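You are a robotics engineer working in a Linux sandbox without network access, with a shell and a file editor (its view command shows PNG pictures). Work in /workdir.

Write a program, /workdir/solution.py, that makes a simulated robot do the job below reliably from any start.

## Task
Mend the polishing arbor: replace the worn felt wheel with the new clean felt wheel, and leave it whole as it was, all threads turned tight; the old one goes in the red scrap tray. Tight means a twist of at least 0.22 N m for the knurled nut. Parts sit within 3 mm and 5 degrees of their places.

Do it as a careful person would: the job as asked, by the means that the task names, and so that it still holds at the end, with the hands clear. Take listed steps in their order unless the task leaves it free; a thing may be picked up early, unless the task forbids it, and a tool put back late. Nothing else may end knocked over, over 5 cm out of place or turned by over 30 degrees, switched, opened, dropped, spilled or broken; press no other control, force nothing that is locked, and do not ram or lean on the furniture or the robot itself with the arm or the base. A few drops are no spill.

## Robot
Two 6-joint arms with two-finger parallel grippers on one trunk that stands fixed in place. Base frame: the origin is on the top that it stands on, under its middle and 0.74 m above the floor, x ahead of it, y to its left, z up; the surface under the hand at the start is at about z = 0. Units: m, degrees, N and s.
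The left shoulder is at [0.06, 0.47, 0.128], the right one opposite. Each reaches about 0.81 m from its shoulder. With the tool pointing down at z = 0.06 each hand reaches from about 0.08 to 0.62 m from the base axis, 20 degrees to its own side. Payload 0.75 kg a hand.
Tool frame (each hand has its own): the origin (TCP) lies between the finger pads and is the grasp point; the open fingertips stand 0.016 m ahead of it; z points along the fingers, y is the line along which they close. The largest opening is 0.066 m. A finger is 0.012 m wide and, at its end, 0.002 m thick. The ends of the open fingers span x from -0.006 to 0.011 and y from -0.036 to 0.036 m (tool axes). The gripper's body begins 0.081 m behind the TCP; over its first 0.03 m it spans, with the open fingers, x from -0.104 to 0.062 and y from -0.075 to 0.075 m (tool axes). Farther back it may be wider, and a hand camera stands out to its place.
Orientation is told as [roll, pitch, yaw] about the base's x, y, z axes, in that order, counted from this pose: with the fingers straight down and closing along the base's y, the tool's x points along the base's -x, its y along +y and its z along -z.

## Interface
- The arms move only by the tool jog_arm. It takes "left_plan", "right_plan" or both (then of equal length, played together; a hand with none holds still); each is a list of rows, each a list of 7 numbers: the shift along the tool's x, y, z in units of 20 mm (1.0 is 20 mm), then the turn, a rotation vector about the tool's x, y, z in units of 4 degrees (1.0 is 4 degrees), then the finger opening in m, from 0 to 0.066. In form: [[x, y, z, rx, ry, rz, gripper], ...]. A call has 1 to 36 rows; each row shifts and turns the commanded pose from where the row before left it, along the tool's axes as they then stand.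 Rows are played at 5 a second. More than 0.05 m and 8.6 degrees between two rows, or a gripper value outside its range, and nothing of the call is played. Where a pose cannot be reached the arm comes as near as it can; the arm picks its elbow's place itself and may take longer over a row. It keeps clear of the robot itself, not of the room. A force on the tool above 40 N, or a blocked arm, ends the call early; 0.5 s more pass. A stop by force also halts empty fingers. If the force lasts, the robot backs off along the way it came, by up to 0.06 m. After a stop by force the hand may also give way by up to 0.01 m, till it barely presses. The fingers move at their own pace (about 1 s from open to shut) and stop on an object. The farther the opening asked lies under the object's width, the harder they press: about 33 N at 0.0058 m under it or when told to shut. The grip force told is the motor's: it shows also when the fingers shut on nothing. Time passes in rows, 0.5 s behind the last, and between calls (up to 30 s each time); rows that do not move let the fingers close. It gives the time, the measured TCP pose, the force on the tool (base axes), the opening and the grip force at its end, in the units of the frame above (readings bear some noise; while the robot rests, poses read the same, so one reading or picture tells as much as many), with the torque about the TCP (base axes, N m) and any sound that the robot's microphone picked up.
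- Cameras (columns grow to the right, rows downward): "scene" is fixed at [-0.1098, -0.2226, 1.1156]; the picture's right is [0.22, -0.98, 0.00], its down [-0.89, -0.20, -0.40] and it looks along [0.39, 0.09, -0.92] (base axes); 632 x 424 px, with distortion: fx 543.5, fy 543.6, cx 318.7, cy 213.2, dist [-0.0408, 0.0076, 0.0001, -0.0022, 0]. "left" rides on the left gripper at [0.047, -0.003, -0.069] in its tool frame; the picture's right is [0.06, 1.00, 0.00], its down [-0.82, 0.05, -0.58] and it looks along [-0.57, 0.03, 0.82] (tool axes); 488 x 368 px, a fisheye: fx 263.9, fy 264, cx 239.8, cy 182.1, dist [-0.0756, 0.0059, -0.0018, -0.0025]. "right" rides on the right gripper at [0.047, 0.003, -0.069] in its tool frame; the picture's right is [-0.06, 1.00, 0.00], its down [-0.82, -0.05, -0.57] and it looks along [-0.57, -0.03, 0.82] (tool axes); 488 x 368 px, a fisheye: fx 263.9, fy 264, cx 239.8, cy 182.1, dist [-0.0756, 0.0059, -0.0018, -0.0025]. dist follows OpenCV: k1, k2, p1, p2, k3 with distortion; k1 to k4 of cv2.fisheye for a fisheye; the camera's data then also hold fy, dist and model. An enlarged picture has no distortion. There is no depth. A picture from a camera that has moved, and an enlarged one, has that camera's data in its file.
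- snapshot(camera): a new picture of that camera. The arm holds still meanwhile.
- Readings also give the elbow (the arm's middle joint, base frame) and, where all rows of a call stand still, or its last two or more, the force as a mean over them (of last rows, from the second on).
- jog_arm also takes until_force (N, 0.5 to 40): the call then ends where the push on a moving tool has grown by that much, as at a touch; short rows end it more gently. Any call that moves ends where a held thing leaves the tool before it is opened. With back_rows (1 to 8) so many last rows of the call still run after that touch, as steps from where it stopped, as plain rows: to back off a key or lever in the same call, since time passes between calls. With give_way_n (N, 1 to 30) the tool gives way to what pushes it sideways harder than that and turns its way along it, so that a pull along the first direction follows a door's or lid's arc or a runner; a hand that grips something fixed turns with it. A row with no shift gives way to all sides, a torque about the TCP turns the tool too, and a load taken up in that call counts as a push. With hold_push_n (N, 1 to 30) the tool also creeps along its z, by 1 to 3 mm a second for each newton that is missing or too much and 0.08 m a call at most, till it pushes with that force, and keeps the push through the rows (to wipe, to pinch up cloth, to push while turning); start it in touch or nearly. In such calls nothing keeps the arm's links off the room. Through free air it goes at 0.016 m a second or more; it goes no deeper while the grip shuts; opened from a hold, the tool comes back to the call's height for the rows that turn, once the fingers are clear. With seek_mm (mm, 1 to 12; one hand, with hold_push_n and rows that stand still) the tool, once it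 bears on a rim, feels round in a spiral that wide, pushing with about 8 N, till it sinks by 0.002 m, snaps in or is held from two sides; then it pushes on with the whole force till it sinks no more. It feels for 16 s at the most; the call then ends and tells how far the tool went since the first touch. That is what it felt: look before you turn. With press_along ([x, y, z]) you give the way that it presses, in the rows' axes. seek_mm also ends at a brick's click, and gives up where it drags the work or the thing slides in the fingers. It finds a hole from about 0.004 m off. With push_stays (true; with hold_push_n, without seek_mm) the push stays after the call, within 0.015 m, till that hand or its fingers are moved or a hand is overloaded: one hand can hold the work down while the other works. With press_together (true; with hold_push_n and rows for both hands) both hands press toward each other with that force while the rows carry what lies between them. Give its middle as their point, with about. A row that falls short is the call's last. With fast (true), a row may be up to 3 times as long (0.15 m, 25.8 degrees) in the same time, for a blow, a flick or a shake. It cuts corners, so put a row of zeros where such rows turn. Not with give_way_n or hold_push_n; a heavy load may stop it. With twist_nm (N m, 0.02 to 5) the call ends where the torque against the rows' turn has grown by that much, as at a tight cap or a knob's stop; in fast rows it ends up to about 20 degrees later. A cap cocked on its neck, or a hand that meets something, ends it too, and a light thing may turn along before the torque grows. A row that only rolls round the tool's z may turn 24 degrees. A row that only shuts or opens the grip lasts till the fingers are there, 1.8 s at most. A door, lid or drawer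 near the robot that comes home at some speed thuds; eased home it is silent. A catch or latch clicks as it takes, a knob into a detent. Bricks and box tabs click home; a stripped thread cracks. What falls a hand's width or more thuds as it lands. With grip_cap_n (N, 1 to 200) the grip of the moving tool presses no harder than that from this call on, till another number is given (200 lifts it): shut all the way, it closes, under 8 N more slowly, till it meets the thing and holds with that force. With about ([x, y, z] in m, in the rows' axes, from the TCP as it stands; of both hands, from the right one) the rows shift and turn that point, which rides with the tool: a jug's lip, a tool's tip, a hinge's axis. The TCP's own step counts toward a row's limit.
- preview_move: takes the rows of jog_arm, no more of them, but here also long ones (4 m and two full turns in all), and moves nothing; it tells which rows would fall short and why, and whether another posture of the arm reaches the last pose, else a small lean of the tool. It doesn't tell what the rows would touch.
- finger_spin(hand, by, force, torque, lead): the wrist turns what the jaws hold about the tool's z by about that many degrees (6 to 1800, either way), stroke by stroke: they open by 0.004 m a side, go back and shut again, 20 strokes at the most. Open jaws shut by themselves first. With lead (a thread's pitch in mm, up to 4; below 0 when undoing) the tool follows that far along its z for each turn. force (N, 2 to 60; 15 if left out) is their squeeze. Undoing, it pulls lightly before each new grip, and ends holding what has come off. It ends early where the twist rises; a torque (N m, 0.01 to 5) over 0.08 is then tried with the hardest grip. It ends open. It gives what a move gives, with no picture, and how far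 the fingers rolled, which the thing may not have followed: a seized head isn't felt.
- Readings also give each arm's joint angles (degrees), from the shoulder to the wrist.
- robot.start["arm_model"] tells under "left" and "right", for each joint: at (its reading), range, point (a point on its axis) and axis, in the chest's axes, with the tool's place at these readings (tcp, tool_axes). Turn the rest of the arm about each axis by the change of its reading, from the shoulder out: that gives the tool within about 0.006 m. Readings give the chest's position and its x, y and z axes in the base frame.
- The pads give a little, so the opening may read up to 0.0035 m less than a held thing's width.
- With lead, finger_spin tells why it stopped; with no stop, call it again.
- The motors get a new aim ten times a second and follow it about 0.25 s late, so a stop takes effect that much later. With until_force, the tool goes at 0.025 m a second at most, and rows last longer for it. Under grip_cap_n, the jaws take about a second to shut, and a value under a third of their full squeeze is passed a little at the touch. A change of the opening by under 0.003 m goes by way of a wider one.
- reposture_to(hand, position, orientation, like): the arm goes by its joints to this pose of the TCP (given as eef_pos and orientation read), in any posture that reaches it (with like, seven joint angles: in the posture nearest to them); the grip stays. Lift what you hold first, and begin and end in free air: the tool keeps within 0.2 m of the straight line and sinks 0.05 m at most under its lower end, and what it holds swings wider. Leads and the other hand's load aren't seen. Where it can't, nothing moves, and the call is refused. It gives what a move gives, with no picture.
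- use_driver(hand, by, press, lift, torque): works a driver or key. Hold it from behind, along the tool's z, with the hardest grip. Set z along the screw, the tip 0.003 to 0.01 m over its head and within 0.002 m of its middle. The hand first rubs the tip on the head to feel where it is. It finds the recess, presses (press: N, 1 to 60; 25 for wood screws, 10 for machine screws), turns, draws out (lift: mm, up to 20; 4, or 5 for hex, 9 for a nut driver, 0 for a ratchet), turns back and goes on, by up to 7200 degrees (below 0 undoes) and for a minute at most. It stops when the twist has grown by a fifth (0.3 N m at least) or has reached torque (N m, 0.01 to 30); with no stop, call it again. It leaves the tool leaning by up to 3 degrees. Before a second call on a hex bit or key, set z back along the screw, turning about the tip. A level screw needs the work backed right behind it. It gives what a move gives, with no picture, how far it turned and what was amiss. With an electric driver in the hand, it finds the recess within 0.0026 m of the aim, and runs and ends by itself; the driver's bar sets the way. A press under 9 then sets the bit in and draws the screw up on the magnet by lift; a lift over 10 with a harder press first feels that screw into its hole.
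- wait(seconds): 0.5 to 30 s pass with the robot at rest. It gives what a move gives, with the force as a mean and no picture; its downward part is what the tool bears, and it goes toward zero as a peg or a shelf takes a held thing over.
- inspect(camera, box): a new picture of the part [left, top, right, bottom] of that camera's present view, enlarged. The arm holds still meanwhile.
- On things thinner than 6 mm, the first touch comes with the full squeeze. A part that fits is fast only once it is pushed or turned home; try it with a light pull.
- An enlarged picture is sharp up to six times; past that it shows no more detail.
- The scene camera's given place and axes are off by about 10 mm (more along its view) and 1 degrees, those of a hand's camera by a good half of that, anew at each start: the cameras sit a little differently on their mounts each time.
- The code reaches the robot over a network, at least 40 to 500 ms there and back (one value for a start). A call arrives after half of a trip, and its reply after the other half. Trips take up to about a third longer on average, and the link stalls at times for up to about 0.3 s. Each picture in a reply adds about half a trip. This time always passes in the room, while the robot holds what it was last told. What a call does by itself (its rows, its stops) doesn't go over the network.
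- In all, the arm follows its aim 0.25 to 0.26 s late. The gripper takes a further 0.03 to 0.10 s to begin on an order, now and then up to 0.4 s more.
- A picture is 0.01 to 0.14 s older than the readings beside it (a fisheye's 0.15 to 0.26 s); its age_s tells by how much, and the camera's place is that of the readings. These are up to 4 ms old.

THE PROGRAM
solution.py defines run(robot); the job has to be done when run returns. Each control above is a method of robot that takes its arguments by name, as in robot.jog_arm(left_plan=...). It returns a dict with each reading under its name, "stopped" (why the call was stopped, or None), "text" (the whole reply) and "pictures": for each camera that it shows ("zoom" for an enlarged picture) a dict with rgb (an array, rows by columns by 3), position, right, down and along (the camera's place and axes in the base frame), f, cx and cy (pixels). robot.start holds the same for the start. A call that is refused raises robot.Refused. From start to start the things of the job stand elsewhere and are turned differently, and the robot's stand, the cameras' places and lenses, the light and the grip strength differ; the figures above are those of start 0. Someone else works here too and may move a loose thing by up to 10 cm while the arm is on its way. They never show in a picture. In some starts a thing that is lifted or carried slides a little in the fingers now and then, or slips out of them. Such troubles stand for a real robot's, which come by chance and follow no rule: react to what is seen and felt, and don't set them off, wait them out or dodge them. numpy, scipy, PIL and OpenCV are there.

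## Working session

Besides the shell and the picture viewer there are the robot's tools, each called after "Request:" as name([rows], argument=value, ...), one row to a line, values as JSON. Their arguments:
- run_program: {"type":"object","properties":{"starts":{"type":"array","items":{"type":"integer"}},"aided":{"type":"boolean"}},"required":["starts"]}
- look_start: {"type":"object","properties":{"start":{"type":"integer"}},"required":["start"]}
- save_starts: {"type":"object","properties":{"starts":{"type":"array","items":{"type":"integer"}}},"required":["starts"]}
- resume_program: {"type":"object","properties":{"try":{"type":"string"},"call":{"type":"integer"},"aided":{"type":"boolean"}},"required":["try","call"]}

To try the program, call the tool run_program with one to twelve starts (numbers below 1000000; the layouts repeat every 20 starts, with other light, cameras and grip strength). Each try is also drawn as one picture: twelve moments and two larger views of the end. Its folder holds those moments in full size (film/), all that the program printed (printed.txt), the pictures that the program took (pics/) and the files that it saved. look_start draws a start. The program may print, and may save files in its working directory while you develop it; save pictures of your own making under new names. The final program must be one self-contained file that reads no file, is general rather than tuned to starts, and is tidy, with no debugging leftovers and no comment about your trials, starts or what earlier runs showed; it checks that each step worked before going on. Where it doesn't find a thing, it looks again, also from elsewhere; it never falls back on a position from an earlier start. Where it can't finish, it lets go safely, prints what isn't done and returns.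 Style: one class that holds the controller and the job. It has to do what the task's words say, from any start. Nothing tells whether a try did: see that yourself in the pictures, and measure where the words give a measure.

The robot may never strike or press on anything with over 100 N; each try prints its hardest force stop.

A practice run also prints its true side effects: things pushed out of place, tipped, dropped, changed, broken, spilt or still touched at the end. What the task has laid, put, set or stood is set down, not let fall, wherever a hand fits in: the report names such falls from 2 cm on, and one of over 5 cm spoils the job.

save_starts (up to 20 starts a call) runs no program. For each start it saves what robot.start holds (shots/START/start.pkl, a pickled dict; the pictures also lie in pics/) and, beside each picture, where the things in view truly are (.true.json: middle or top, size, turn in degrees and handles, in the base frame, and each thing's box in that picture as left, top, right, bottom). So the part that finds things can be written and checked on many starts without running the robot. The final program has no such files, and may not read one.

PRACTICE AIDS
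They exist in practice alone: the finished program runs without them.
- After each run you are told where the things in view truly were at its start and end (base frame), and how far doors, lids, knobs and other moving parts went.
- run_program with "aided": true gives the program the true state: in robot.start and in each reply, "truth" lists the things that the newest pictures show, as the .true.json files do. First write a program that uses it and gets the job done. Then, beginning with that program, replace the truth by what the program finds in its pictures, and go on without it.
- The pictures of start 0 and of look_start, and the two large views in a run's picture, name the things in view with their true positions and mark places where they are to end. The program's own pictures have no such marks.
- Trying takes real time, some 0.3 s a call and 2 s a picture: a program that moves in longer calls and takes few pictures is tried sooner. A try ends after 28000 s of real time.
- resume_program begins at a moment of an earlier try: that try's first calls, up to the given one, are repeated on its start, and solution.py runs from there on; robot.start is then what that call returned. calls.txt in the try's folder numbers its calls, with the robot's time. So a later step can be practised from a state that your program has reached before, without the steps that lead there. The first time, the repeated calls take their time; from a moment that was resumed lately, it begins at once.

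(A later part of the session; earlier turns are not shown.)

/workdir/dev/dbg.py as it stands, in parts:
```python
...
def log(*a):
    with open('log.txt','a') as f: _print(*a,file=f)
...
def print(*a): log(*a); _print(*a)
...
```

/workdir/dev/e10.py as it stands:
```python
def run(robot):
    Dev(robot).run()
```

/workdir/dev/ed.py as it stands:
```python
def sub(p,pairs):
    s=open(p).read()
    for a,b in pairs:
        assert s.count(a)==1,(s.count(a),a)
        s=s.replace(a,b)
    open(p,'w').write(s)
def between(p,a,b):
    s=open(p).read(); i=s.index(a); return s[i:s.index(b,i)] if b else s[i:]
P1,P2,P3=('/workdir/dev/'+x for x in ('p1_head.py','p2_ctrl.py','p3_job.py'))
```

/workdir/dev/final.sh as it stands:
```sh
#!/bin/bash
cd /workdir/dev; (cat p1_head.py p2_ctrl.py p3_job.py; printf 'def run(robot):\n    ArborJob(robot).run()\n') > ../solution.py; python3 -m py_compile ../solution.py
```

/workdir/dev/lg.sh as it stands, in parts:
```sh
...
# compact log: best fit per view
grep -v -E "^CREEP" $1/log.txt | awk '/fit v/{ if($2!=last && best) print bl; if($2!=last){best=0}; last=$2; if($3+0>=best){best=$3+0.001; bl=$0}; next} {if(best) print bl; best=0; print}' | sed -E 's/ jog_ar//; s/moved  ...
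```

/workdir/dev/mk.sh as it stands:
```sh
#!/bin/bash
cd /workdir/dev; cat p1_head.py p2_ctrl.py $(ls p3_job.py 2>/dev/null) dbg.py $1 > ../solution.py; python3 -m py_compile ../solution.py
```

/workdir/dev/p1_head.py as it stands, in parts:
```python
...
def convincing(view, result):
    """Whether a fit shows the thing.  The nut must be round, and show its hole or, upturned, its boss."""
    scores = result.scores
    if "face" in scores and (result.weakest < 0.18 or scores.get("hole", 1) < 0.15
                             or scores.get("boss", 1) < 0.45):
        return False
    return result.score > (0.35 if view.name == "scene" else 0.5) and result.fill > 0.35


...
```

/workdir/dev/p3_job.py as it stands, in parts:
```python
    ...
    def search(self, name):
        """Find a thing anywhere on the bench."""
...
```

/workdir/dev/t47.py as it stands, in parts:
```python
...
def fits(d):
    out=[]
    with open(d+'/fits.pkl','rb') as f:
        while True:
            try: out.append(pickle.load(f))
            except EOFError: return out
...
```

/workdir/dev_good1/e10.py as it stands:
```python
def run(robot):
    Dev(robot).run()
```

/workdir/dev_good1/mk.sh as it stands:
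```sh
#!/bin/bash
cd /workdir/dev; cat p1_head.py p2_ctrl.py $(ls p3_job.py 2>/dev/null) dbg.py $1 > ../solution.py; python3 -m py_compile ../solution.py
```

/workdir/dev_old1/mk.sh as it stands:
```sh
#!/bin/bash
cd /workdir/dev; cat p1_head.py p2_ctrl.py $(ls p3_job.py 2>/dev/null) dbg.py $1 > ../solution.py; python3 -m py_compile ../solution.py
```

```bash
cd /workdir; f=runs/081_start31018/log.txt; n=$(grep -n "come off" $f | cut -d: -f1); sed -n "$((n-45)),$((n+30))p" $f | grep -v "^CREEP" | cut -c1-170
```

```text
   fit v288 0.43 face:0.85 fill 0.99 moved mm   0.0   0.0  -0.0 deg   0.0  -0.0   1.3
   fit v288 0.27 face:0.53 fill 0.93 moved mm   0.4   0.8  -2.0 deg   5.5   0.9  -0.3
NOTE nut [256.8  20.5 121.4] tilt 0.2 yaw 1.1 stack 
#289 490s jog_ar l 2  [257.4  19.5 141.7] [-0.5, -0.6, 82.3] F [2.0, -4.3, -1.6] M -0.03 g 0.0549 0.0 
#291 493s jog_ar l 3  [256.9  20.  141.5] [-0.5, -0.6, 82.7] F [2.0, -5.3, 0.5] M 0.01 g 0.0414 32.7 
#292 501s jog_ar l 36 {'twist_nm': 0.15} [256.9  20.2 140.7] [-0.9, 0.4, 155.3] F [3.5, -7.1, 0.8] M 0.07 g 0.0414 33.3 
NOTE nut [256.8  20.5 120. ] tilt 0.2 yaw 1.1 stack 
TWIST 0.06 roll -138
#293 503s jog_ar l 3  [256.9  20.2 141.1] [-0.8, 0.4, 154.9] F [2.3, -5.1, -2.7] M 0.0 g 0.0555 0.0 
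#294 506s jog_ar l 13  [257.1  20.  141.6] [-0.7, -0.7, 77.3] F [1.0, -3.6, -2.5] M 0.02 g 0.0555 0.1 
   fit v296 0.79 hole:0.71 face:0.82 fill 0.99 moved mm  -0.1  -0.3  -0.1 deg  -0.1   0.0   0.3
   fit v296 0.82 hole:0.75 face:0.85 fill 0.99 moved mm  -0.1  -0.2  -0.2 deg  -0.0   0.0  -0.0
   fit v296 0.82 hole:0.66 face:0.88 fill 0.99 moved mm  -0.1  -0.2  -0.2 deg  -0.0   0.1   0.3
   fit v296 0.80 hole:0.69 face:0.84 fill 0.99 moved mm  -0.0   0.0  -0.0 deg  -0.0   0.1  -1.5
   fit v296 0.28 boss:0.20 face:0.37 fill 0.99 moved mm  -1.1  -3.2   8.7 deg  -5.7   1.5   3.2
   fit v296 0.43 face:0.84 fill 0.99 moved mm  -0.1  -0.3   4.3 deg   0.0   0.0  -1.6
   fit v296 0.24 boss:0.07 face:0.41 fill 0.97 moved mm   0.3   0.2   5.1 deg   2.4  -1.8  -5.3
   fit v296 0.26 face:0.53 fill 0.93 moved mm   0.6   1.9  -3.3 deg   6.6  -2.1  -2.0
   fit v296 0.32 boss:0.23 face:0.40 fill 0.99 moved mm  -1.2  -3.2   4.7 deg  -6.1   1.4   2.9
   fit v296 0.42 face:0.83 fill 0.99 moved mm   0.0   0.0  -0.0 deg   0.0  -0.1   2.4
   fit v296 0.43 face:0.85 fill 0.99 moved mm   0.0   0.0  -0.0 deg   0.1  -0.0   0.6
   fit v296 0.27 face:0.53 fill 0.93 moved mm   0.7   1.8  -3.4 deg   5.8  -3.4  -1.6
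NOTE nut [256.7  20.3 119.8] tilt 0.2 yaw 1.4 stack 
#297 510s jog_ar l 2  [256.7  19.9 141.6] [-0.6, -0.6, 83.3] F [1.1, -0.7, 3.2] M -0.03 g 0.0555 0.1 
#299 513s jog_ar l 3  [256.7  20.3 139.8] [-0.6, -0.6, 82.9] F [-0.4, -0.9, 4.3] M 0.01 g 0.04 32.7 
#300 522s jog_ar l 36 {'twist_nm': 0.15} [256.8  20.2 138.2] [-0.8, 0.3, 155.2] F [0.9, -2.8, 2.9] M 0.08 g 0.04 32.7 
NOTE nut [256.7  20.3 118.4] tilt 0.2 yaw 1.4 stack 
TWIST 0.07 roll -138
#301 523s jog_ar l 3  [256.8  20.3 138. ] [-0.8, 0.3, 154.7] F [-0.5, 0.4, 1.7] M -0.01 g 0.0554 0.2 
#302 527s jog_ar l 13  [256.4  20.9 136.7] [-0.2, -0.9, 77.3] F [-1.8, 4.1, -1.1] M -0.03 g 0.0554 0.0 
   fit v304 0.32 hole:0.20 face:0.36 fill 0.98 moved mm  -2.2  -5.2   7.3 deg  -8.7   1.5  -0.2
   fit v304 0.78 hole:0.62 face:0.83 fill 0.99 moved mm  -0.0   0.3   0.1 deg  -0.1  -0.1  -0.1
   fit v304 0.80 hole:0.69 face:0.84 fill 0.99 moved mm   0.0   0.2   0.1 deg  -0.1  -0.1   1.3
   fit v304 0.27 hole:0.33 face:0.24 fill 0.91 moved mm  -1.2  -2.1   2.6 deg  -6.9   2.8  -1.8
   fit v304 0.27 boss:0.16 face:0.39 fill 0.97 moved mm  -1.4  -1.8   7.7 deg  -2.5   0.6  -1.0
   fit v304 0.31 boss:0.18 face:0.45 fill 0.96 moved mm  -0.4  -3.1   8.6 deg  -1.4   2.7   3.4
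   fit v304 0.31 face:0.62 fill 0.97 moved mm  -0.2  -0.2   4.9 deg   3.0  -0.9  -0.1
   fit v304 0.35 boss:0.17 face:0.52 fill 0.99 moved mm   0.1   0.2  -0.2 deg  -3.6   0.3  -1.9
   fit v304 0.28 boss:0.25 face:0.31 fill 0.98 moved mm  -3.0  -7.0   9.4 deg -13.1   3.2  -0.7
   fit v304 0.36 boss:0.14 face:0.58 fill 0.99 moved mm   0.1  -1.3   1.8 deg  -2.2  -0.4  -0.7
   fit v304 0.41 face:0.81 fill 0.99 moved mm   0.0   0.0  -0.0 deg   0.0  -0.0  -0.1
   fit v304 0.51 boss:0.81 face:0.15 fill 0.82 moved mm  -0.1  -1.8   1.7 deg  -0.6  -0.0  -1.6
NOTE nut [253.7  11.7 134.1] tilt 0.6 yaw 1.1  UPTURNED
Setback: the nut has come off the stud.
RECOVER
== saved recover304 at call 304
#306 532s jog_ar l 3  [256.6  21.  136.8] [-0.2, -0.9, 77.4] F [0.4, -0.6, -0.5] M -0.03 g 0.0661 0.1 
#307 534s jog_ar l 5  [256.8  20.7 174.2] [0.0, -1.1, 77.1] F [-4.2, 9.7, -4.9] M 0.02 g 0.0661 0.0 
   fit v309 0.24 hole:0.10 face:0.29 fill 0.84 moved mm   1.3   1.7  -2.1 deg   5.1  -4.0  -0.2
   fit v309 0.44 hole:0.12 face:0.54 fill 0.82 moved mm   7.4   2.5  -2.1 deg   7.2 -30.5  -1.9
   fit v309 0.24 hole:0.10 face:0.29 fill 0.84 moved mm   1.3   1.7  -2.1 deg   5.1  -4.0  -0.2
   fit v309 0.47 hole:0.16 face:0.58 fill 0.85 moved mm  -2.4   6.3  -4.6 deg  22.0  11.2   1.3
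   fit v309 0.35 face:0.63 fill 0.99 moved mm   3.2   9.0 -11.2 deg   5.1  -1.6   1.7
   fit v309 0.32 boss:0.44 face:0.21 fill 0.85 moved mm  -1.8  -0.8   7.7 deg  -1.3   6.7   1.6
   fit v309 0.28 boss:0.24 face:0.32 fill 0.83 moved mm   0.3   2.2  -1.4 deg   7.0  -0.4  -0.4
   fit v309 0.47 face:0.85 fill 1.00 moved mm   0.0   0.2  -0.6 deg   0.9   0.0   1.1
   fit v309 0.15 boss:0.06 face:0.25 fill 0.98 moved mm   0.3   3.9   5.5 deg   4.7   1.4   4.2
   fit v309 0.38 boss:0.11 face:0.62 fill 0.84 moved mm   0.3   0.1  -0.1 deg  -0.2  -1.6  -4.8
   fit v309 0.35 boss:0.13 face:0.55 fill 0.85 moved mm   0.2  -0.1  -0.3 deg  -1.6  -1.3  -0.5
   fit v309 0.24 boss:0.08 face:0.40 fill 0.97 moved mm  -2.7  -2.3   7.8 deg   0.9  14.5   3.6
   fit v310 0.27 hole:0.12 face:0.32 fill 0.99 moved mm  -0.5   2.7  -0.4 deg  10.6  -1.0   1.3
   fit v310 0.84 hole:0.76 face:0.87 fill 1.00 moved mm  -0.2   0.9  -9.1 deg   0.2  -0.1   1.4
   fit v310 0.34 hole:0.12 face:0.42 fill 1.00 moved mm   2.9   1.0  -1.5 deg   4.3 -11.5   0.2
   fit v310 0.36 hole:0.15 face:0.43 fill 0.99 moved mm  -3.6  -0.7   1.3 deg   9.3  10.4   0.4
   fit v310 0.20 boss:0.05 face:0.34 fill 0.99 moved mm  -0.4   1.5   4.5 deg   9.0  -2.0   0.5
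   fit v310 0.38 face:0.73 fill 1.00 moved mm  -0.3   0.4  -3.9 deg  -0.3   0.7  -3.3
   fit v310 0.30 boss:0.11 face:0.48 fill 1.00 moved mm   1.2  -0.2  -0.3 deg  -0.7  -6.4  -0.7
   fit v310 0.22 boss:0.09 face:0.35 fill 0.98 moved mm  -4.1  -1.1   5.3 deg   8.7  13.1   1.0
   fit v310 0.39 face:0.73 fill 1.00 moved mm  -0.0  -0.1   0.0 deg  -0.2   0.0  -0.1
   fit v310 0.41 face:0.78 fill 1.00 moved mm  -0.1  -0.3   0.5 deg  -0.6   0.4  -0.1
   fit v310 0.46 face:0.88 fill 1.00 moved mm  -0.0   0.0  -0.1 deg   0.0   0.0   0.6
   fit v310 0.44 face:0.83 fill 1.00 moved mm   0.0   0.1  -0.1 deg   0.0   0.0   0.6
NOTE nut [256.8  20.9 117.9] tilt 0.3 yaw 0.6 stack 
```

```bash
cd /workdir; ls runs | sed 's/_start.*//' | sort -u | tr '\n' ' '; echo; cat > dev/t80.py <<'EOF'
import glob,re
rows=[]; near=[]
for f in sorted(glob.glob('/workdir/runs/*/log.txt')):
    L=open(f).read().split('\n')
    for i,l in enumerate(L):
        if l.startswith('NOTE nut') and i and L[i-1].startswith('   fit'):
            v=L[i-1].split()[1]; fits=[]
            j=i-1
            while j>=0 and L[j].startswith('   fit '+v): fits.append(L[j]); j-=1
            def sc(x,k):
                m=re.search(k+r':([\d.]+)',x); return float(m.group(1)) if m else 0
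            if len(fits)<12: continue
            up=max(fits[:8],key=lambda x:float(x.split()[2])); no=max(fits[8:12],key=lambda x:float(x.split()[2]))
            r=(f.split('/')[3],v,float(up.split()[2]),sc(up,'boss'),sc(up,'face'),float(no.split()[2]),sc(no,'hole'),sc(no,'face'),l[9:60])
            (rows if 'UPTURNED' in l else near).append(r)
print(len(rows),len(near))
for r in sorted(rows,key=lambda r:r[4])[:22]: print(*r)
print('not upturned, highest boss:')
for r in sorted(near,key=lambda r:-r[3])[:10]: print(*r)
EOF
python3 dev/t80.py
```

```text
003 004 005 006 007 008 009 010 011 012 013 014 015 016 017 018 019 020 021 022 023 024 025 026 027 028 029 030 031 037 038 039 040 041 042 043 044 045 046 047 048 049 050 051 052 053 054 055 056 057 058 059 060 061 062 063 064 065 066 067 068 069 070 071 072 073 079 081 
353 2263
081_start31018 v304 0.51 0.81 0.15 0.8 0.69 0.84 [253.7  11.7 134.1] tilt 0.6 yaw 1.1  UPTURNED
043_start16 v112 0.52 0.89 0.25 0.59 0.05 0.77 [303.7 -26.1 125. ] tilt 32.4 yaw -4.3  UPTURNED
040_start15 v122 0.57 0.9 0.32 0.71 0.12 0.89 [ 178.1 -130.6   -3. ] tilt 1.7 yaw 177.1  UPTURNED
044_start0 v669 0.51 0.75 0.32 0.39 0.11 0.47 [  0.4 205.1  19.6] tilt 88.2 yaw -1.4  UPTURNED
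044_start5 v229 0.55 0.83 0.34 0.28 0.19 0.31 [ -13.1 -219.2   19.8] tilt 89.5 yaw -53.7  UPTURNE
044_start0 v365 0.53 0.75 0.35 0.31 0.68 0.2 [ 17.3 181.4  20. ] tilt 88.6 yaw 0.2  UPTURNED
044_start0 v675 0.51 0.72 0.35 0.61 0.15 0.75 [ -1.5 204.4  21.1] tilt 88.4 yaw -13.6  UPTURNED
040_start11 v157 0.6 0.92 0.36 0.7 0.79 0.61 [394.   64.3  -9.9] tilt 55.7 yaw 24.2  UPTURNED
044_start224 v274 0.52 0.72 0.36 0.27 0.29 0.27 [ -3.3 183.2  20.9] tilt 88.9 yaw 12.7  UPTURNED
044_start224 v277 0.51 0.72 0.36 0.4 0.02 0.51 [ -3.3 182.3  20.3] tilt 89.5 yaw -0.8  UPTURNED
040_start11 v173 0.61 0.94 0.37 0.73 0 0.95 [394.   51.3 -18.4] tilt 63.6 yaw 12.4  UPTURNED
044_start224 v280 0.56 0.78 0.38 0.44 0.23 0.5 [ -3.3 182.6  20.3] tilt 89.7 yaw 2.4  UPTURNED
039_start10 v153 0.55 0.76 0.39 0.48 0.16 0.57 [ 173.2 -166.6   19.7] tilt 89.3 yaw -145.9  UPTURN
040_start11 v182 0.63 0.93 0.4 0.96 0.93 0.97 [383.4  57.2   9.4] tilt 64.0 yaw 25.7  UPTURNED
040_start11 v211 0.62 0.91 0.4 0.94 0.93 0.94 [384.8  56.   13.2] tilt 64.4 yaw 46.8  UPTURNED
044_start5 v232 0.6 0.85 0.4 0.41 0.21 0.47 [ -13.  -218.4   20. ] tilt 89.5 yaw -41.1  UPTURNE
040_start11 v143 0.64 0.93 0.41 0.66 0.58 0.72 [394.3  61.6 -24.4] tilt 66.5 yaw 15.3  UPTURNED
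044_start0 v357 0.55 0.74 0.41 0.36 0.13 0.42 [ 19.2 182.   18.2] tilt 88.2 yaw -2.6  UPTURNED
044_start2 v267 0.58 0.8 0.41 0.66 0.17 0.81 [ -18.9 -231.8   19.8] tilt 89.1 yaw -7.6  UPTURNED
039_start2 v272 0.6 0.84 0.42 0.56 0.4 0.61 [267.7 -84.4   8.4] tilt 2.3 yaw 57.6  UPTURNED
044_start2 v264 0.58 0.78 0.42 0.54 0.24 0.63 [ -19.2 -233.4   18.5] tilt 89.1 yaw 4.8  UPTURNED
044_start217 v427 0.56 0.75 0.42 0.74 0.17 0.91 [-18.3 215.3  20.7] tilt 88.6 yaw 5.2  UPTURNED
not upturned, highest boss:
040_start0 v134 0.44 0.95 0.06 0.8 0.49 0.91 [ 707.3 -536.6  -24.8] tilt 59.0 yaw 3.5  
039_start3 v160 0.48 0.89 0.09 0.78 0.52 0.85 [263.6 140.8   2.3] tilt 2.9 yaw -6.3  
040_start0 v117 0.52 0.86 0.26 0.72 0.19 0.91 [ 718.9 -513.5   -4.9] tilt 24.4 yaw 4.4  
040_start0 v122 0.46 0.84 0.18 0.78 0.74 0.79 [ 704.3 -500.3   23.4] tilt 73.1 yaw 3.0  
040_start11 v176 0.46 0.78 0.23 0.56 0.56 0.57 [379.3  46.3   1.2] tilt 55.9 yaw 26.6  
039_start3 v178 0.47 0.64 0.33 0.72 0.83 0.68 [ 159.9 -440.7  -25.8] tilt 29.8 yaw 0.6  
037_start235 v336 0.44 0.48 0.4 0.79 0.67 0.84 [209.4 -26.2 117. ] tilt 0.1 yaw -1.8 stack 
043_start11 v124 0.42 0.48 0.35 0.89 0.78 0.92 [137.6 132.4   3.1] tilt 3.4 yaw 0.7  
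037_start278 v321 0.4 0.47 0.32 0.82 0.68 0.88 [257.3  20.6 117. ] tilt 0.1 yaw -1.7 stack 
037_start218 v326 0.41 0.46 0.35 0.77 0.61 0.85 [257.4  19.7 116.6] tilt 0.2 yaw -2.8 stack 
```

```bash
cd /workdir/dev; python3 - <<'EOF'
from ed import *
sub(P1,[('''    scores = result.scores
    if "face" in scores and (result.weakest < 0.18 or scores.get("hole", 1) < 0.15
                             or scores.get("boss", 1) < 0.45):
        return False
''','''    scores = result.scores
    if "face" in scores and (result.weakest < 0.18 or scores["face"] < 0.22
                             or scores.get("hole", 1) < 0.15 or scores.get("boss", 1) < 0.45):
        return False
''')])
EOF
cd ..; for d in runs/081_*; do rm -rf $d/pics $d/v*.pkl $d/v*.png $d/fits.pkl; done; dev/mk.sh e10.py
```

```text
(no output)
```

Request:
run_program(starts=[260408,260409,260410,260411,260412,260413,260414,260415,260416,260417,260418,260419])

```text
start 260408: the program ran to its end; ended at 752 s after 526 calls; force stops 0; side effects: none; picture: runs/082_start260408/film.png
truly, at the start (base frame, m): clean felt wheel middle [0.356, 0.221, 0.022], turned -49.0 degrees; knurled nut middle [0.305, 0.02, 0.126], turned -90.0 degrees; worn felt wheel middle [0.305, 0.02, 0.095], turned -90.0 degrees; felt scrap top [0.31, -0.21, 0.004], turned -93.0 degrees; red scrap tray middle [0.31, -0.21, 0.015], turned -93.0 degrees; leaflet middle [0.599, 0.102, 0.133], turned -90.0 degrees
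truly, at the end (base frame, m): clean felt wheel middle [0.305, 0.02, 0.095], turned -91.0 degrees; knurled nut middle [0.305, 0.02, 0.126], turned 81.0 degrees; worn felt wheel middle [0.311, -0.209, 0.026], turned -108.0 degrees; felt scrap top [0.312, -0.208, 0.004], turned -93.0 degrees; red scrap tray middle [0.312, -0.208, 0.015], turned -93.0 degrees; leaflet middle [0.599, 0.102, 0.133], turned -90.0 degrees
Setback: the nut slipped out of the fingers.
Setback: the nut slipped out of the fingers.
Setback: the nut does not sit square in the fingers.
The nut is turned home with a twist of 0.47 N m.
Done: the clean wheel is on, its nut is tight, and the worn wheel is in the tray.

start 260409: the program ran to its end; ended at 527 s after 340 calls; force stops 0; side effects: none; picture: runs/082_start260409/film.png
truly, at the start (base frame, m): clean felt wheel middle [0.338, 0.172, 0.022], turned -17.0 degrees; knurled nut middle [0.305, 0.02, 0.126], turned -90.0 degrees; worn felt wheel middle [0.305, 0.02, 0.095], turned -90.0 degrees; felt scrap top [0.31, -0.21, 0.004], turned -93.0 degrees; red scrap tray middle [0.31, -0.21, 0.015], turned -93.0 degrees; leaflet middle [0.559, 0.044, 0.133], turned -87.0 degrees
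truly, at the end (base frame, m): clean felt wheel middle [0.305, 0.02, 0.095], turned -92.0 degrees; knurled nut middle [0.305, 0.02, 0.126], turned 140.0 degrees; worn felt wheel middle [0.313, -0.208, 0.026], turned -107.0 degrees; felt scrap top [0.312, -0.209, 0.004], turned -93.0 degrees; red scrap tray middle [0.312, -0.209, 0.015], turned -93.0 degrees
The nut is turned home with a twist of 0.50 N m.
Done: the clean wheel is on, its nut is tight, and the worn wheel is in the tray.

start 260410: the program ran to its end; ended at 589 s after 361 calls; force stops 0; side effects: none; picture: runs/082_start260410/film.png
truly, at the start (base frame, m): clean felt wheel middle [0.282, 0.21, 0.022], turned 117.0 degrees; knurled nut middle [0.255, -0.03, 0.126], turned -90.0 degrees; worn felt wheel middle [0.255, -0.03, 0.095], turned -90.0 degrees; felt scrap top [0.26, -0.26, 0.004], turned -93.0 degrees; red scrap tray middle [0.26, -0.26, 0.015], turned -93.0 degrees; leaflet middle [0.555, 0.012, 0.133], turned -84.0 degrees
truly, at the end (base frame, m): clean felt wheel middle [0.255, -0.03, 0.095], turned 89.0 degrees; knurled nut middle [0.255, -0.03, 0.126], turned 156.0 degrees; worn felt wheel middle [0.262, -0.26, 0.026], turned -109.0 degrees; felt scrap top [0.26, -0.26, 0.004], turned -93.0 degrees; red scrap tray middle [0.26, -0.26, 0.015], turned -93.0 degrees
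The nut is turned home with a twist of 0.55 N m.
Done: the clean wheel is on, its nut is tight, and the worn wheel is in the tray.

start 260411: the program ran to its end; ended at 484 s after 349 calls; force stops 0; side effects: none; picture: runs/082_start260411/film.png
truly, at the start (base frame, m): clean felt wheel middle [0.185, 0.279, 0.022], turned 171.0 degrees; knurled nut middle [0.205, 0.07, 0.126], turned -90.0 degrees; worn felt wheel middle [0.205, 0.07, 0.095], turned -90.0 degrees; felt scrap top [0.21, -0.16, 0.004], turned -93.0 degrees; leaflet middle [0.487, 0.118, 0.133], turned -93.0 degrees
truly, at the end (base frame, m): clean felt wheel middle [0.205, 0.07, 0.095], turned 90.0 degrees; knurled nut middle [0.205, 0.07, 0.126], turned 125.0 degrees; worn felt wheel middle [0.21, -0.157, 0.026], turned -101.0 degrees; felt scrap top [0.21, -0.159, 0.004], turned -93.0 degrees; red scrap tray middle [0.21, -0.159, 0.015], turned -93.0 degrees; leaflet middle [0.487, 0.118, 0.133], turned -93.0 degrees
The nut is turned home with a twist of 0.49 N m.
Done: the clean wheel is on, its nut is tight, and the worn wheel is in the tray.

start 260412: the program ran to its end; ended at 675 s after 527 calls; force stops 0; side effects: none; picture: runs/082_start260412/film.png
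truly, at the start (base frame, m): clean felt wheel middle [0.337, 0.184, 0.022], turned -48.0 degrees; knurled nut middle [0.305, 0.02, 0.126], turned -90.0 degrees; worn felt wheel middle [0.305, 0.02, 0.095], turned -90.0 degrees; felt scrap top [0.31, -0.21, 0.004], turned -93.0 degrees; red scrap tray middle [0.31, -0.21, 0.015], turned -93.0 degrees; leaflet middle [0.592, 0.074, 0.133], turned -88.0 degrees
truly, at the end (base frame, m): clean felt wheel middle [0.305, 0.02, 0.095], turned -91.0 degrees; knurled nut middle [0.305, 0.02, 0.126], turned 169.0 degrees; worn felt wheel middle [0.311, -0.206, 0.026], turned -106.0 degrees; felt scrap top [0.311, -0.209, 0.004], turned -93.0 degrees; red scrap tray middle [0.311, -0.209, 0.015], turned -93.0 degrees
Setback: the nut does not sit square in the fingers.
Setback: the nut does not sit square in the fingers.
Setback: the nut slipped out of the fingers.
The nut is turned home with a twist of 0.49 N m.
Done: the clean wheel is on, its nut is tight, and the worn wheel is in the tray.

start 260413: the program ran to its end; ended at 541 s after 346 calls; force stops 0; side effects: none; picture: runs/082_start260413/film.png
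truly, at the start (base frame, m): clean felt wheel middle [0.309, 0.22, 0.022], turned -146.0 degrees; knurled nut middle [0.305, 0.07, 0.126], turned -90.0 degrees; worn felt wheel middle [0.305, 0.07, 0.095], turned -90.0 degrees; felt scrap top [0.31, -0.16, 0.004], turned -93.0 degrees; red scrap tray middle [0.31, -0.16, 0.015], turned -93.0 degrees; leaflet middle [0.554, 0.171, 0.133], turned -82.0 degrees
truly, at the end (base frame, m): clean felt wheel middle [0.305, 0.07, 0.095], turned 90.0 degrees; knurled nut middle [0.305, 0.07, 0.126], turned 143.0 degrees; worn felt wheel middle [0.309, -0.154, 0.026], turned -103.0 degrees; felt scrap top [0.311, -0.159, 0.004], turned -93.0 degrees; red scrap tray middle [0.311, -0.159, 0.015], turned -93.0 degrees; leaflet middle [0.554, 0.171, 0.133], turned -82.0 degrees
The nut is turned home with a twist of 0.55 N m.
Done: the clean wheel is on, its nut is tight, and the worn wheel is in the tray.

start 260414: the program ran to its end; ended at 536 s after 349 calls; force stops 0; side effects: none; picture: runs/082_start260414/film.png
truly, at the start (base frame, m): clean felt wheel middle [0.345, 0.169, 0.022], turned -164.0 degrees; knurled nut middle [0.305, 0.02, 0.126], turned -90.0 degrees; worn felt wheel middle [0.305, 0.02, 0.095], turned -90.0 degrees; felt scrap top [0.31, -0.21, 0.004], turned -93.0 degrees; red scrap tray middle [0.31, -0.21, 0.015], turned -93.0 degrees; leaflet middle [0.591, 0.0, 0.133], turned -94.0 degrees
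truly, at the end (base frame, m): clean felt wheel middle [0.305, 0.02, 0.095], turned -91.0 degrees; knurled nut middle [0.305, 0.02, 0.126], turned 131.0 degrees; worn felt wheel middle [0.309, -0.205, 0.026], turned -107.0 degrees; felt scrap top [0.311, -0.209, 0.004], turned -93.0 degrees; red scrap tray middle [0.311, -0.209, 0.015], turned -93.0 degrees
The nut is turned home with a twist of 0.47 N m.
Done: the clean wheel is on, its nut is tight, and the worn wheel is in the tray.

start 260415: the program ran to its end; ended at 643 s after 418 calls; force stops 0; side effects: none; picture: runs/082_start260415/film.png
truly, at the start (base frame, m): clean felt wheel middle [0.106, 0.135, 0.022], turned -170.0 degrees; knurled nut middle [0.205, -0.03, 0.126], turned -90.0 degrees; worn felt wheel middle [0.205, -0.03, 0.095], turned -90.0 degrees; felt scrap top [0.21, -0.26, 0.004], turned -93.0 degrees; red scrap tray middle [0.21, -0.26, 0.015], turned -93.0 degrees; leaflet middle [0.481, 0.013, 0.133], turned -99.0 degrees
truly, at the end (base frame, m): clean felt wheel middle [0.205, -0.03, 0.095], turned -90.0 degrees; knurled nut middle [0.205, -0.03, 0.126], turned -56.0 degrees; worn felt wheel middle [0.211, -0.261, 0.026], turned -109.0 degrees; felt scrap top [0.21, -0.26, 0.004], turned -93.0 degrees; red scrap tray middle [0.21, -0.26, 0.015], turned -93.0 degrees
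Setback: the nut slipped out of the fingers.
Setback: the nut does not sit square in the fingers.
The nut is turned home with a twist of 0.67 N m.
Done: the clean wheel is on, its nut is tight, and the worn wheel is in the tray.

start 260416: the program ran to its end; ended at 512 s after 371 calls; force stops 0; side effects: none; picture: runs/082_start260416/film.png
truly, at the start (base frame, m): clean felt wheel middle [0.396, 0.079, 0.022], turned 167.0 degrees; knurled nut middle [0.305, -0.03, 0.126], turned -90.0 degrees; worn felt wheel middle [0.305, -0.03, 0.095], turned -90.0 degrees; felt scrap top [0.31, -0.26, 0.004], turned -93.0 degrees; red scrap tray middle [0.31, -0.26, 0.015], turned -93.0 degrees; leaflet middle [0.595, -0.131, 0.133], turned -93.0 degrees
truly, at the end (base frame, m): clean felt wheel middle [0.305, -0.03, 0.095], turned -91.0 degrees; knurled nut middle [0.305, -0.03, 0.126], turned 146.0 degrees; worn felt wheel middle [0.311, -0.259, 0.026], turned -111.0 degrees; felt scrap top [0.31, -0.26, 0.004], turned -93.0 degrees; red scrap tray middle [0.31, -0.26, 0.015], turned -93.0 degrees; leaflet middle [0.595, -0.131, 0.133], turned -93.0 degrees
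The nut is turned home with a twist of 0.48 N m.
Done: the clean wheel is on, its nut is tight, and the worn wheel is in the tray.

start 260417: the program ran to its end; ended at 519 s after 362 calls; force stops 0; side effects: none; picture: runs/082_start260417/film.png
truly, at the start (base frame, m): clean felt wheel middle [0.174, 0.263, 0.022], turned 39.0 degrees; knurled nut middle [0.255, 0.02, 0.126], turned -90.0 degrees; worn felt wheel middle [0.255, 0.02, 0.095], turned -90.0 degrees; felt scrap top [0.26, -0.21, 0.004], turned -93.0 degrees; red scrap tray middle [0.26, -0.21, 0.015], turned -93.0 degrees; leaflet middle [0.558, -0.056, 0.133], turned -100.0 degrees
truly, at the end (base frame, m): clean felt wheel middle [0.255, 0.02, 0.095], turned 90.0 degrees; knurled nut middle [0.255, 0.02, 0.126], turned 128.0 degrees; worn felt wheel middle [0.259, -0.205, 0.026], turned -103.0 degrees; felt scrap top [0.261, -0.209, 0.004], turned -93.0 degrees; red scrap tray middle [0.261, -0.209, 0.015], turned -93.0 degrees
The nut is turned home with a twist of 0.42 N m.
Done: the clean wheel is on, its nut is tight, and the worn wheel is in the tray.

start 260418: the program ran to its end; ended at 555 s after 379 calls; force stops 0; side effects: none; picture: runs/082_start260418/film.png
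truly, at the start (base frame, m): clean felt wheel middle [0.188, 0.249, 0.022], turned 4.0 degrees; knurled nut middle [0.255, 0.02, 0.126], turned -90.0 degrees; worn felt wheel middle [0.255, 0.02, 0.095], turned -90.0 degrees; felt scrap top [0.26, -0.21, 0.004], turned -93.0 degrees; leaflet middle [0.539, 0.118, 0.133], turned -83.0 degrees; red scrap tray middle [0.26, -0.21, 0.015], turned -93.0 degrees
truly, at the end (base frame, m): clean felt wheel middle [0.255, 0.02, 0.095], turned 90.0 degrees; knurled nut middle [0.255, 0.02, 0.126], turned 136.0 degrees; worn felt wheel middle [0.263, -0.21, 0.026], turned -107.0 degrees; felt scrap top [0.261, -0.209, 0.004], turned -93.0 degrees; red scrap tray middle [0.261, -0.209, 0.015], turned -93.0 degrees; leaflet middle [0.539, 0.118, 0.133], turned -83.0 degrees
Setback: the nut slipped out of the fingers.
The nut is turned home with a twist of 0.65 N m.
Done: the clean wheel is on, its nut is tight, and the worn wheel is in the tray.

start 260419: the program ran to its end; ended at 559 s after 339 calls; force stops 0; side effects: none; picture: runs/082_start260419/film.png
truly, at the start (base frame, m): clean felt wheel middle [0.161, 0.236, 0.022], turned 43.0 degrees; knurled nut middle [0.205, 0.02, 0.126], turned -90.0 degrees; worn felt wheel middle [0.205, 0.02, 0.095], turned -90.0 degrees; felt scrap top [0.21, -0.21, 0.004], turned -93.0 degrees; leaflet middle [0.458, 0.117, 0.133], turned -78.0 degrees; red scrap tray middle [0.21, -0.21, 0.015], turned -93.0 degrees
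truly, at the end (base frame, m): clean felt wheel middle [0.205, 0.02, 0.095], turned 89.0 degrees; knurled nut middle [0.205, 0.02, 0.126], turned 154.0 degrees; worn felt wheel middle [0.211, -0.208, 0.026], turned -103.0 degrees; felt scrap top [0.211, -0.209, 0.004], turned -93.0 degrees; red scrap tray middle [0.211, -0.209, 0.015], turned -93.0 degrees; leaflet middle [0.458, 0.117, 0.133], turned -78.0 degrees
The nut is turned home with a twist of 0.69 N m.
Done: the clean wheel is on, its nut is tight, and the worn wheel is in the tray.
```

```bash
cd /workdir; for s in 260408 260412; do echo == $s; grep -E "^(Setback|STEP|NOTE nut)" runs/082_start$s/log.txt | awk '/stack/ && /NOTE/ {next} {print}' | sed -E 's/ yaw [-0-9.]+//; s/NOTE nut //; s/ +/ /g' | uniq | tr '\n' ';' | cut -c1-2600; echo; done
```

```text
== 260408
STEP survey;STEP remove_nut;[141.3 159.2 0.5] tilt 0.5 ;[143.1 158.8 -0.5] tilt 1.1 ;STEP scrap_worn_wheel;STEP mount_clean_wheel;STEP fit_nut;[144.4 157.8 0.4] tilt 1.1 ;[142.7 158.6 1.1] tilt 1.2 ;[141.2 159.2 1.4] tilt 1.3 ;Setback: the nut slipped out of the fingers.;[141.3 167.2 -0.4] tilt 0.8 ;[140. 167.9 0.6] tilt 1.0 ;[138.2 168.7 1.2] tilt 1.2 ;[136.8 169.2 1.4] tilt 1.3 ;Setback: the nut slipped out of the fingers.;[100.1 133.6 -3.1] tilt 1.3 UPTURNED;[136.6 180.4 -1.2] tilt 2.4 UPTURNED;[133.8 181.9 -0.6] tilt 1.3 UPTURNED;[131.8 183. 0.1] tilt 1.2 UPTURNED;[130.3 183.7 0.6] tilt 1.2 UPTURNED;[ 0.2 211.7 1.4] tilt 0.3 UPTURNED;[ 2.8 208.6 0.4] tilt 3.2 UPTURNED;[ 3. 196.4 10.9] tilt 4.2 UPTURNED;[ 1.5 197.8 10.2] tilt 3.9 UPTURNED;[ 0.3 198.7 10.7] tilt 3.8 UPTURNED;[ 45.2 178. 2. ] tilt 3.6 ;[ 45. 179.6 -0.1] tilt 2.6 ;[ 43.1 181.2 1.2] tilt 2.6 ;[ 41.4 182.6 1.8] tilt 2.7 ;Setback: the nut does not sit square in the fingers.;[140.5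 159.7 0. ] tilt 0.3 ;[142.4 159.2 -1.3] tilt 1.1 ;[144.4 159.2 -1. ] tilt 1.3 ;[142.5 159.5 -0.4] tilt 1.0 ;[140.9 159.9 0.3] tilt 0.8 ;STEP recover;STEP <lambda>;

== 260412
STEP survey;STEP remove_nut;[140.7 159.6 1.1] tilt 0.5 ;[141. 158.7 0.1] tilt 0.7 ;STEP scrap_worn_wheel;STEP mount_clean_wheel;STEP fit_nut;[141.1 158.9 -1.7] tilt 0.4 ;[140.9 159.4 -1.3] tilt 0.8 ;[140.7 160.1 -1. ] tilt 1.1 ;Setback: the nut does not sit square in the fingers.;[140.4 158.2 1.5] tilt 0.4 ;[141.2 157.5 1. ] tilt 0.5 ;[142. 157.7 0.2] tilt 0.4 ;[141.3 158.2 0.3] tilt 0.6 ;[141.1 158.5 0.5] tilt 0.8 ;Setback: the nut does not sit square in the fingers.;[140.2 159.8 1.6] tilt 0.4 ;[141. 159.2 0.9] tilt 0.5 ;[141.4 159.5 -0. ] tilt 0.2 ;[141.2 159.9 0.5] tilt 0.4 ;[140.5 160.1 0.6] tilt 0.7 ;Setback: the nut slipped out of the fingers.;[ 53.5 154.1 -3.1] tilt 0.2 UPTURNED;[ 49.6 153. -0.9] tilt 1.5 UPTURNED;[ 49.2 154. -0.5] tilt 1.4 UPTURNED;[ 49.5 154.8 -0.2] tilt 1.6 UPTURNED;[ -0.1 211.1 0.4] tilt 0.2 UPTURNED;[ -0.4 209.6 -0.3] tilt 2.1 UPTURNED;[ -8.5 209.2 -2.2] tilt 3.3 UPTURNED;[ -7.2 210.4 -2.7] tilt 3.3 UPTURNED;[ -6.3 211.3 -2.9] tilt 3.5 UPTURNED;[ 18.8 202.7 -0.2] tilt 2.3 ;[ 20.4 203. 0.2] tilt 1.5 ;[ 20. 204.3 0.6] tilt 1.9 ;[ 20.2 205.4 0.9] tilt 2.1 ;STEP recover;STEP <lambda>;
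```

```bash
cd /workdir; for d in runs/082_*; do rm -rf $d/pics $d/v*.pkl $d/v*.png $d/fits.pkl; done; dev/final.sh; cp dev/p1_head.py dev/p2_ctrl.py dev/p3_job.py dev_good7/; diff solution.py final_073.py; awk 'length>110' solution.py | wc -l; grep -n -E "\bopen\(|pickle|truth|imwrite|time\.|class " solution.py; python3 - <<'EOF'
import ast,re
s=open('/workdir/solution.py').read(); t=ast.parse(s)
names=[n.name for n in ast.walk(t) if isinstance(n,(ast.FunctionDef,ast.ClassDef))]
for n in t.body:
    if isinstance(n,ast.Assign): names+=[x.id for tg in n.targets for x in ast.walk(tg) if isinstance(x,ast.Name)]
    if isinstance(n,(ast.Import,ast.ImportFrom)): names+=[a.asname or a.name for a in n.names]
print('unused:',[n for n in names if len(re.findall(r'\b'+n+r'\b',s))<2])
EOF
md5sum solution.py
```

```text
416,417c416,417
<     if "face" in scores and (result.weakest < 0.18 or scores["face"] < 0.22
<                              or scores.get("hole", 1) < 0.15 or scores.get("boss", 1) < 0.45):
---
>     if "face" in scores and (result.weakest < 0.18 or scores.get("hole", 1) < 0.15
>                              or scores.get("boss", 1) < 0.45):
0
61:class Trouble(Exception):
65:class Setback(Exception):
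504:class ArborJob:
unused: ['__init__']
b542245232cd9c3ae6c72662b285706d  solution.py
```

Request:
run_program(starts=[640000,640001,640002,640003,640004,640005,640006,640007,640008,640009])

```text
start 640000: the program ran to its end; ended at 597 s after 354 calls; force stops 0; side effects: none; picture: runs/083_start640000/film.png
truly, at the start (base frame, m): clean felt wheel middle [0.128, 0.16, 0.022], turned -9.0 degrees; knurled nut middle [0.305, 0.12, 0.126], turned -90.0 degrees; worn felt wheel middle [0.305, 0.12, 0.095], turned -90.0 degrees; felt scrap top [0.31, -0.11, 0.004], turned -93.0 degrees; leaflet middle [0.537, 0.221, 0.133], turned -86.0 degrees
truly, at the end (base frame, m): clean felt wheel middle [0.305, 0.12, 0.095], turned 91.0 degrees; knurled nut middle [0.305, 0.12, 0.126], turned 142.0 degrees; worn felt wheel middle [0.312, -0.113, 0.026], turned -102.0 degrees; felt scrap top [0.31, -0.11, 0.004], turned -93.0 degrees; leaflet middle [0.537, 0.221, 0.133], turned -86.0 degrees; red scrap tray middle [0.31, -0.11, 0.015], turned -93.0 degrees
The nut is turned home with a twist of 0.46 N m.
Done: the clean wheel is on, its nut is tight, and the worn wheel is in the tray.

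start 640001: the program ran to its end; ended at 485 s after 348 calls; force stops 0; side effects: none; picture: runs/083_start640001/film.png
truly, at the start (base frame, m): clean felt wheel middle [0.343, 0.282, 0.022], turned 26.0 degrees; knurled nut middle [0.255, 0.07, 0.126], turned -90.0 degrees; worn felt wheel middle [0.255, 0.07, 0.095], turned -90.0 degrees; felt scrap top [0.26, -0.16, 0.004], turned -93.0 degrees; red scrap tray middle [0.26, -0.16, 0.015], turned -93.0 degrees; leaflet middle [0.549, 0.107, 0.133], turned -89.0 degrees
truly, at the end (base frame, m): clean felt wheel middle [0.255, 0.07, 0.095], turned -90.0 degrees; knurled nut middle [0.255, 0.07, 0.126], turned 130.0 degrees; worn felt wheel middle [0.262, -0.157, 0.026], turned -103.0 degrees; felt scrap top [0.261, -0.158, 0.004], turned -93.0 degrees; red scrap tray middle [0.261, -0.158, 0.015], turned -93.0 degrees; leaflet middle [0.549, 0.107, 0.133], turned -89.0 degrees
Setback: the clean wheel has to be taken another way.
The nut is turned home with a twist of 0.52 N m.
Done: the clean wheel is on, its nut is tight, and the worn wheel is in the tray.

start 640002: the program ran to its end; ended at 523 s after 403 calls; force stops 0; side effects: none; picture: runs/083_start640002/film.png
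truly, at the start (base frame, m): clean felt wheel middle [0.218, 0.199, 0.022], turned -32.0 degrees; knurled nut middle [0.305, -0.03, 0.126], turned -90.0 degrees; worn felt wheel middle [0.305, -0.03, 0.095], turned -90.0 degrees; felt scrap top [0.31, -0.26, 0.004], turned -93.0 degrees; red scrap tray middle [0.31, -0.26, 0.015], turned -93.0 degrees; leaflet middle [0.578, -0.105, 0.133], turned -83.0 degrees
truly, at the end (base frame, m): clean felt wheel middle [0.305, -0.03, 0.095], turned -92.0 degrees; knurled nut middle [0.305, -0.03, 0.126], turned 153.0 degrees; worn felt wheel middle [0.311, -0.257, 0.026], turned -110.0 degrees; felt scrap top [0.311, -0.259, 0.004], turned -93.0 degrees; red scrap tray middle [0.311, -0.259, 0.015], turned -93.0 degrees; leaflet middle [0.578, -0.105, 0.133], turned -83.0 degrees
Setback: the nut has to be taken another way.
The nut is turned home with a twist of 0.55 N m.
Done: the clean wheel is on, its nut is tight, and the worn wheel is in the tray.

start 640003: the program ran to its end; ended at 647 s after 372 calls; force stops 0; side effects: none; picture: runs/083_start640003/film.png
truly, at the start (base frame, m): clean felt wheel middle [0.392, 0.153, 0.022], turned -141.0 degrees; knurled nut middle [0.305, 0.02, 0.126], turned -90.0 degrees; worn felt wheel middle [0.305, 0.02, 0.095], turned -90.0 degrees; felt scrap top [0.31, -0.21, 0.004], turned -93.0 degrees; red scrap tray middle [0.31, -0.21, 0.015], turned -93.0 degrees; leaflet middle [0.603, -0.027, 0.133], turned -91.0 degrees
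truly, at the end (base frame, m): clean felt wheel middle [0.305, 0.02, 0.095], turned -92.0 degrees; knurled nut middle [0.305, 0.02, 0.126], turned 142.0 degrees; worn felt wheel middle [0.31, -0.21, 0.026], turned -107.0 degrees; felt scrap top [0.31, -0.21, 0.004], turned -93.0 degrees; red scrap tray middle [0.31, -0.21, 0.015], turned -93.0 degrees
The nut is turned home with a twist of 0.53 N m.
Done: the clean wheel is on, its nut is tight, and the worn wheel is in the tray.

start 640004: the program ran to its end; ended at 546 s after 365 calls; force stops 0; side effects: none; picture: runs/083_start640004/film.png
truly, at the start (base frame, m): clean felt wheel middle [0.318, 0.204, 0.022], turned -82.0 degrees; knurled nut middle [0.305, 0.02, 0.126], turned -90.0 degrees; worn felt wheel middle [0.305, 0.02, 0.095], turned -90.0 degrees; felt scrap top [0.31, -0.21, 0.004], turned -93.0 degrees; red scrap tray middle [0.31, -0.21, 0.015], turned -93.0 degrees; leaflet middle [0.567, 0.08, 0.133], turned -91.0 degrees
truly, at the end (base frame, m): clean felt wheel middle [0.305, 0.02, 0.095], turned -90.0 degrees; knurled nut middle [0.305, 0.02, 0.126], turned 141.0 degrees; worn felt wheel middle [0.311, -0.207, 0.026], turned -105.0 degrees; felt scrap top [0.311, -0.209, 0.004], turned -93.0 degrees; red scrap tray middle [0.311, -0.209, 0.015], turned -93.0 degrees; leaflet middle [0.567, 0.08, 0.133], turned -91.0 degrees
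The nut is turned home with a twist of 0.61 N m.
Done: the clean wheel is on, its nut is tight, and the worn wheel is in the tray.

start 640005: the program ran to its end; ended at 477 s after 353 calls; force stops 0; side effects: none; picture: runs/083_start640005/film.png
truly, at the start (base frame, m): clean felt wheel middle [0.23, 0.154, 0.022], turned -129.0 degrees; knurled nut middle [0.205, -0.03, 0.126], turned -90.0 degrees; worn felt wheel middle [0.205, -0.03, 0.095], turned -90.0 degrees; felt scrap top [0.21, -0.26, 0.004], turned -93.0 degrees; leaflet middle [0.46, 0.096, 0.133], turned -80.0 degrees; red scrap tray middle [0.21, -0.26, 0.015], turned -93.0 degrees
truly, at the end (base frame, m): clean felt wheel middle [0.205, -0.03, 0.095], turned -90.0 degrees; knurled nut middle [0.205, -0.03, 0.126], turned 150.0 degrees; worn felt wheel middle [0.211, -0.256, 0.026], turned -107.0 degrees; felt scrap top [0.211, -0.259, 0.004], turned -93.0 degrees; red scrap tray middle [0.211, -0.259, 0.015], turned -93.0 degrees; leaflet middle [0.46, 0.096, 0.133], turned -80.0 degrees
The nut is turned home with a twist of 0.47 N m.
Done: the clean wheel is on, its nut is tight, and the worn wheel is in the tray.

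start 640006: the program ran to its end; ended at 580 s after 374 calls; force stops 0; side effects: none; picture: runs/083_start640006/film.png
truly, at the start (base frame, m): clean felt wheel middle [0.35, 0.181, 0.022], turned 0.0 degrees; knurled nut middle [0.255, -0.03, 0.126], turned -90.0 degrees; worn felt wheel middle [0.255, -0.03, 0.095], turned -90.0 degrees; felt scrap top [0.26, -0.26, 0.004], turned -93.0 degrees; red scrap tray middle [0.26, -0.26, 0.015], turned -93.0 degrees; leaflet middle [0.542, 0.009, 0.133], turned -98.0 degrees
truly, at the end (base frame, m): clean felt wheel middle [0.255, -0.03, 0.095], turned -90.0 degrees; knurled nut middle [0.255, -0.03, 0.126], turned 149.0 degrees; worn felt wheel middle [0.261, -0.26, 0.026], turned -110.0 degrees; felt scrap top [0.26, -0.26, 0.004], turned -93.0 degrees; red scrap tray middle [0.26, -0.26, 0.015], turned -93.0 degrees
The nut is turned home with a twist of 0.50 N m.
Done: the clean wheel is on, its nut is tight, and the worn wheel is in the tray.

start 640007: the program ran to its end; ended at 483 s after 337 calls; force stops 0; side effects: none; picture: runs/083_start640007/film.png
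truly, at the start (base frame, m): clean felt wheel middle [0.156, 0.314, 0.022], turned 44.0 degrees; knurled nut middle [0.255, 0.07, 0.126], turned -90.0 degrees; worn felt wheel middle [0.255, 0.07, 0.095], turned -90.0 degrees; felt scrap top [0.26, -0.16, 0.004], turned -93.0 degrees; leaflet middle [0.441, 0.186, 0.133], turned -94.0 degrees; red scrap tray middle [0.26, -0.16, 0.015], turned -93.0 degrees
truly, at the end (base frame, m): clean felt wheel middle [0.255, 0.07, 0.095], turned 90.0 degrees; knurled nut middle [0.255, 0.07, 0.126], turned 128.0 degrees; worn felt wheel middle [0.261, -0.158, 0.026], turned -103.0 degrees; felt scrap top [0.261, -0.158, 0.004], turned -93.0 degrees; leaflet middle [0.441, 0.186, 0.133], turned -94.0 degrees; red scrap tray middle [0.261, -0.158, 0.015], turned -93.0 degrees
The nut is turned home with a twist of 0.49 N m.
Done: the clean wheel is on, its nut is tight, and the worn wheel is in the tray.

start 640008: the program ran to its end; ended at 568 s after 431 calls; force stops 0; side effects: none; picture: runs/083_start640008/film.png
truly, at the start (base frame, m): clean felt wheel middle [0.356, 0.221, 0.022], turned -49.0 degrees; knurled nut middle [0.305, 0.02, 0.126], turned -90.0 degrees; worn felt wheel middle [0.305, 0.02, 0.095], turned -90.0 degrees; felt scrap top [0.31, -0.21, 0.004], turned -93.0 degrees; red scrap tray middle [0.31, -0.21, 0.015], turned -93.0 degrees; leaflet middle [0.599, 0.102, 0.133], turned -90.0 degrees
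truly, at the end (base frame, m): clean felt wheel middle [0.305, 0.02, 0.095], turned -89.0 degrees; knurled nut middle [0.305, 0.02, 0.126], turned 141.0 degrees; worn felt wheel middle [0.313, -0.208, 0.026], turned -108.0 degrees; felt scrap top [0.312, -0.208, 0.004], turned -93.0 degrees; red scrap tray middle [0.312, -0.208, 0.015], turned -93.0 degrees; leaflet middle [0.599, 0.102, 0.133], turned -90.0 degrees
Setback: the nut slipped out of the fingers.
Setback: the nut slipped out of the fingers.
Setback: the nut does not sit square in the fingers.
The nut is turned home with a twist of 0.54 N m.
Done: the clean wheel is on, its nut is tight, and the worn wheel is in the tray.

start 640009: the program ran to its end; ended at 738 s after 441 calls; force stops 0; side effects: none; picture: runs/083_start640009/film.png
truly, at the start (base frame, m): clean felt wheel middle [0.338, 0.172, 0.022], turned -17.0 degrees; knurled nut middle [0.305, 0.02, 0.126], turned -90.0 degrees; worn felt wheel middle [0.305, 0.02, 0.095], turned -90.0 degrees; felt scrap top [0.31, -0.21, 0.004], turned -93.0 degrees; red scrap tray middle [0.31, -0.21, 0.015], turned -93.0 degrees; leaflet middle [0.559, 0.044, 0.133], turned -87.0 degrees
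truly, at the end (base frame, m): clean felt wheel middle [0.305, 0.02, 0.095], turned -91.0 degrees; knurled nut middle [0.305, 0.02, 0.126], turned 49.0 degrees; worn felt wheel middle [0.313, -0.207, 0.026], turned -107.0 degrees; felt scrap top [0.311, -0.209, 0.004], turned -93.0 degrees; red scrap tray middle [0.311, -0.209, 0.015], turned -93.0 degrees
Setback: the nut slipped out of the fingers.
The nut is turned home with a twist of 0.52 N m.
Done: the clean wheel is on, its nut is tight, and the worn wheel is in the tray.
```

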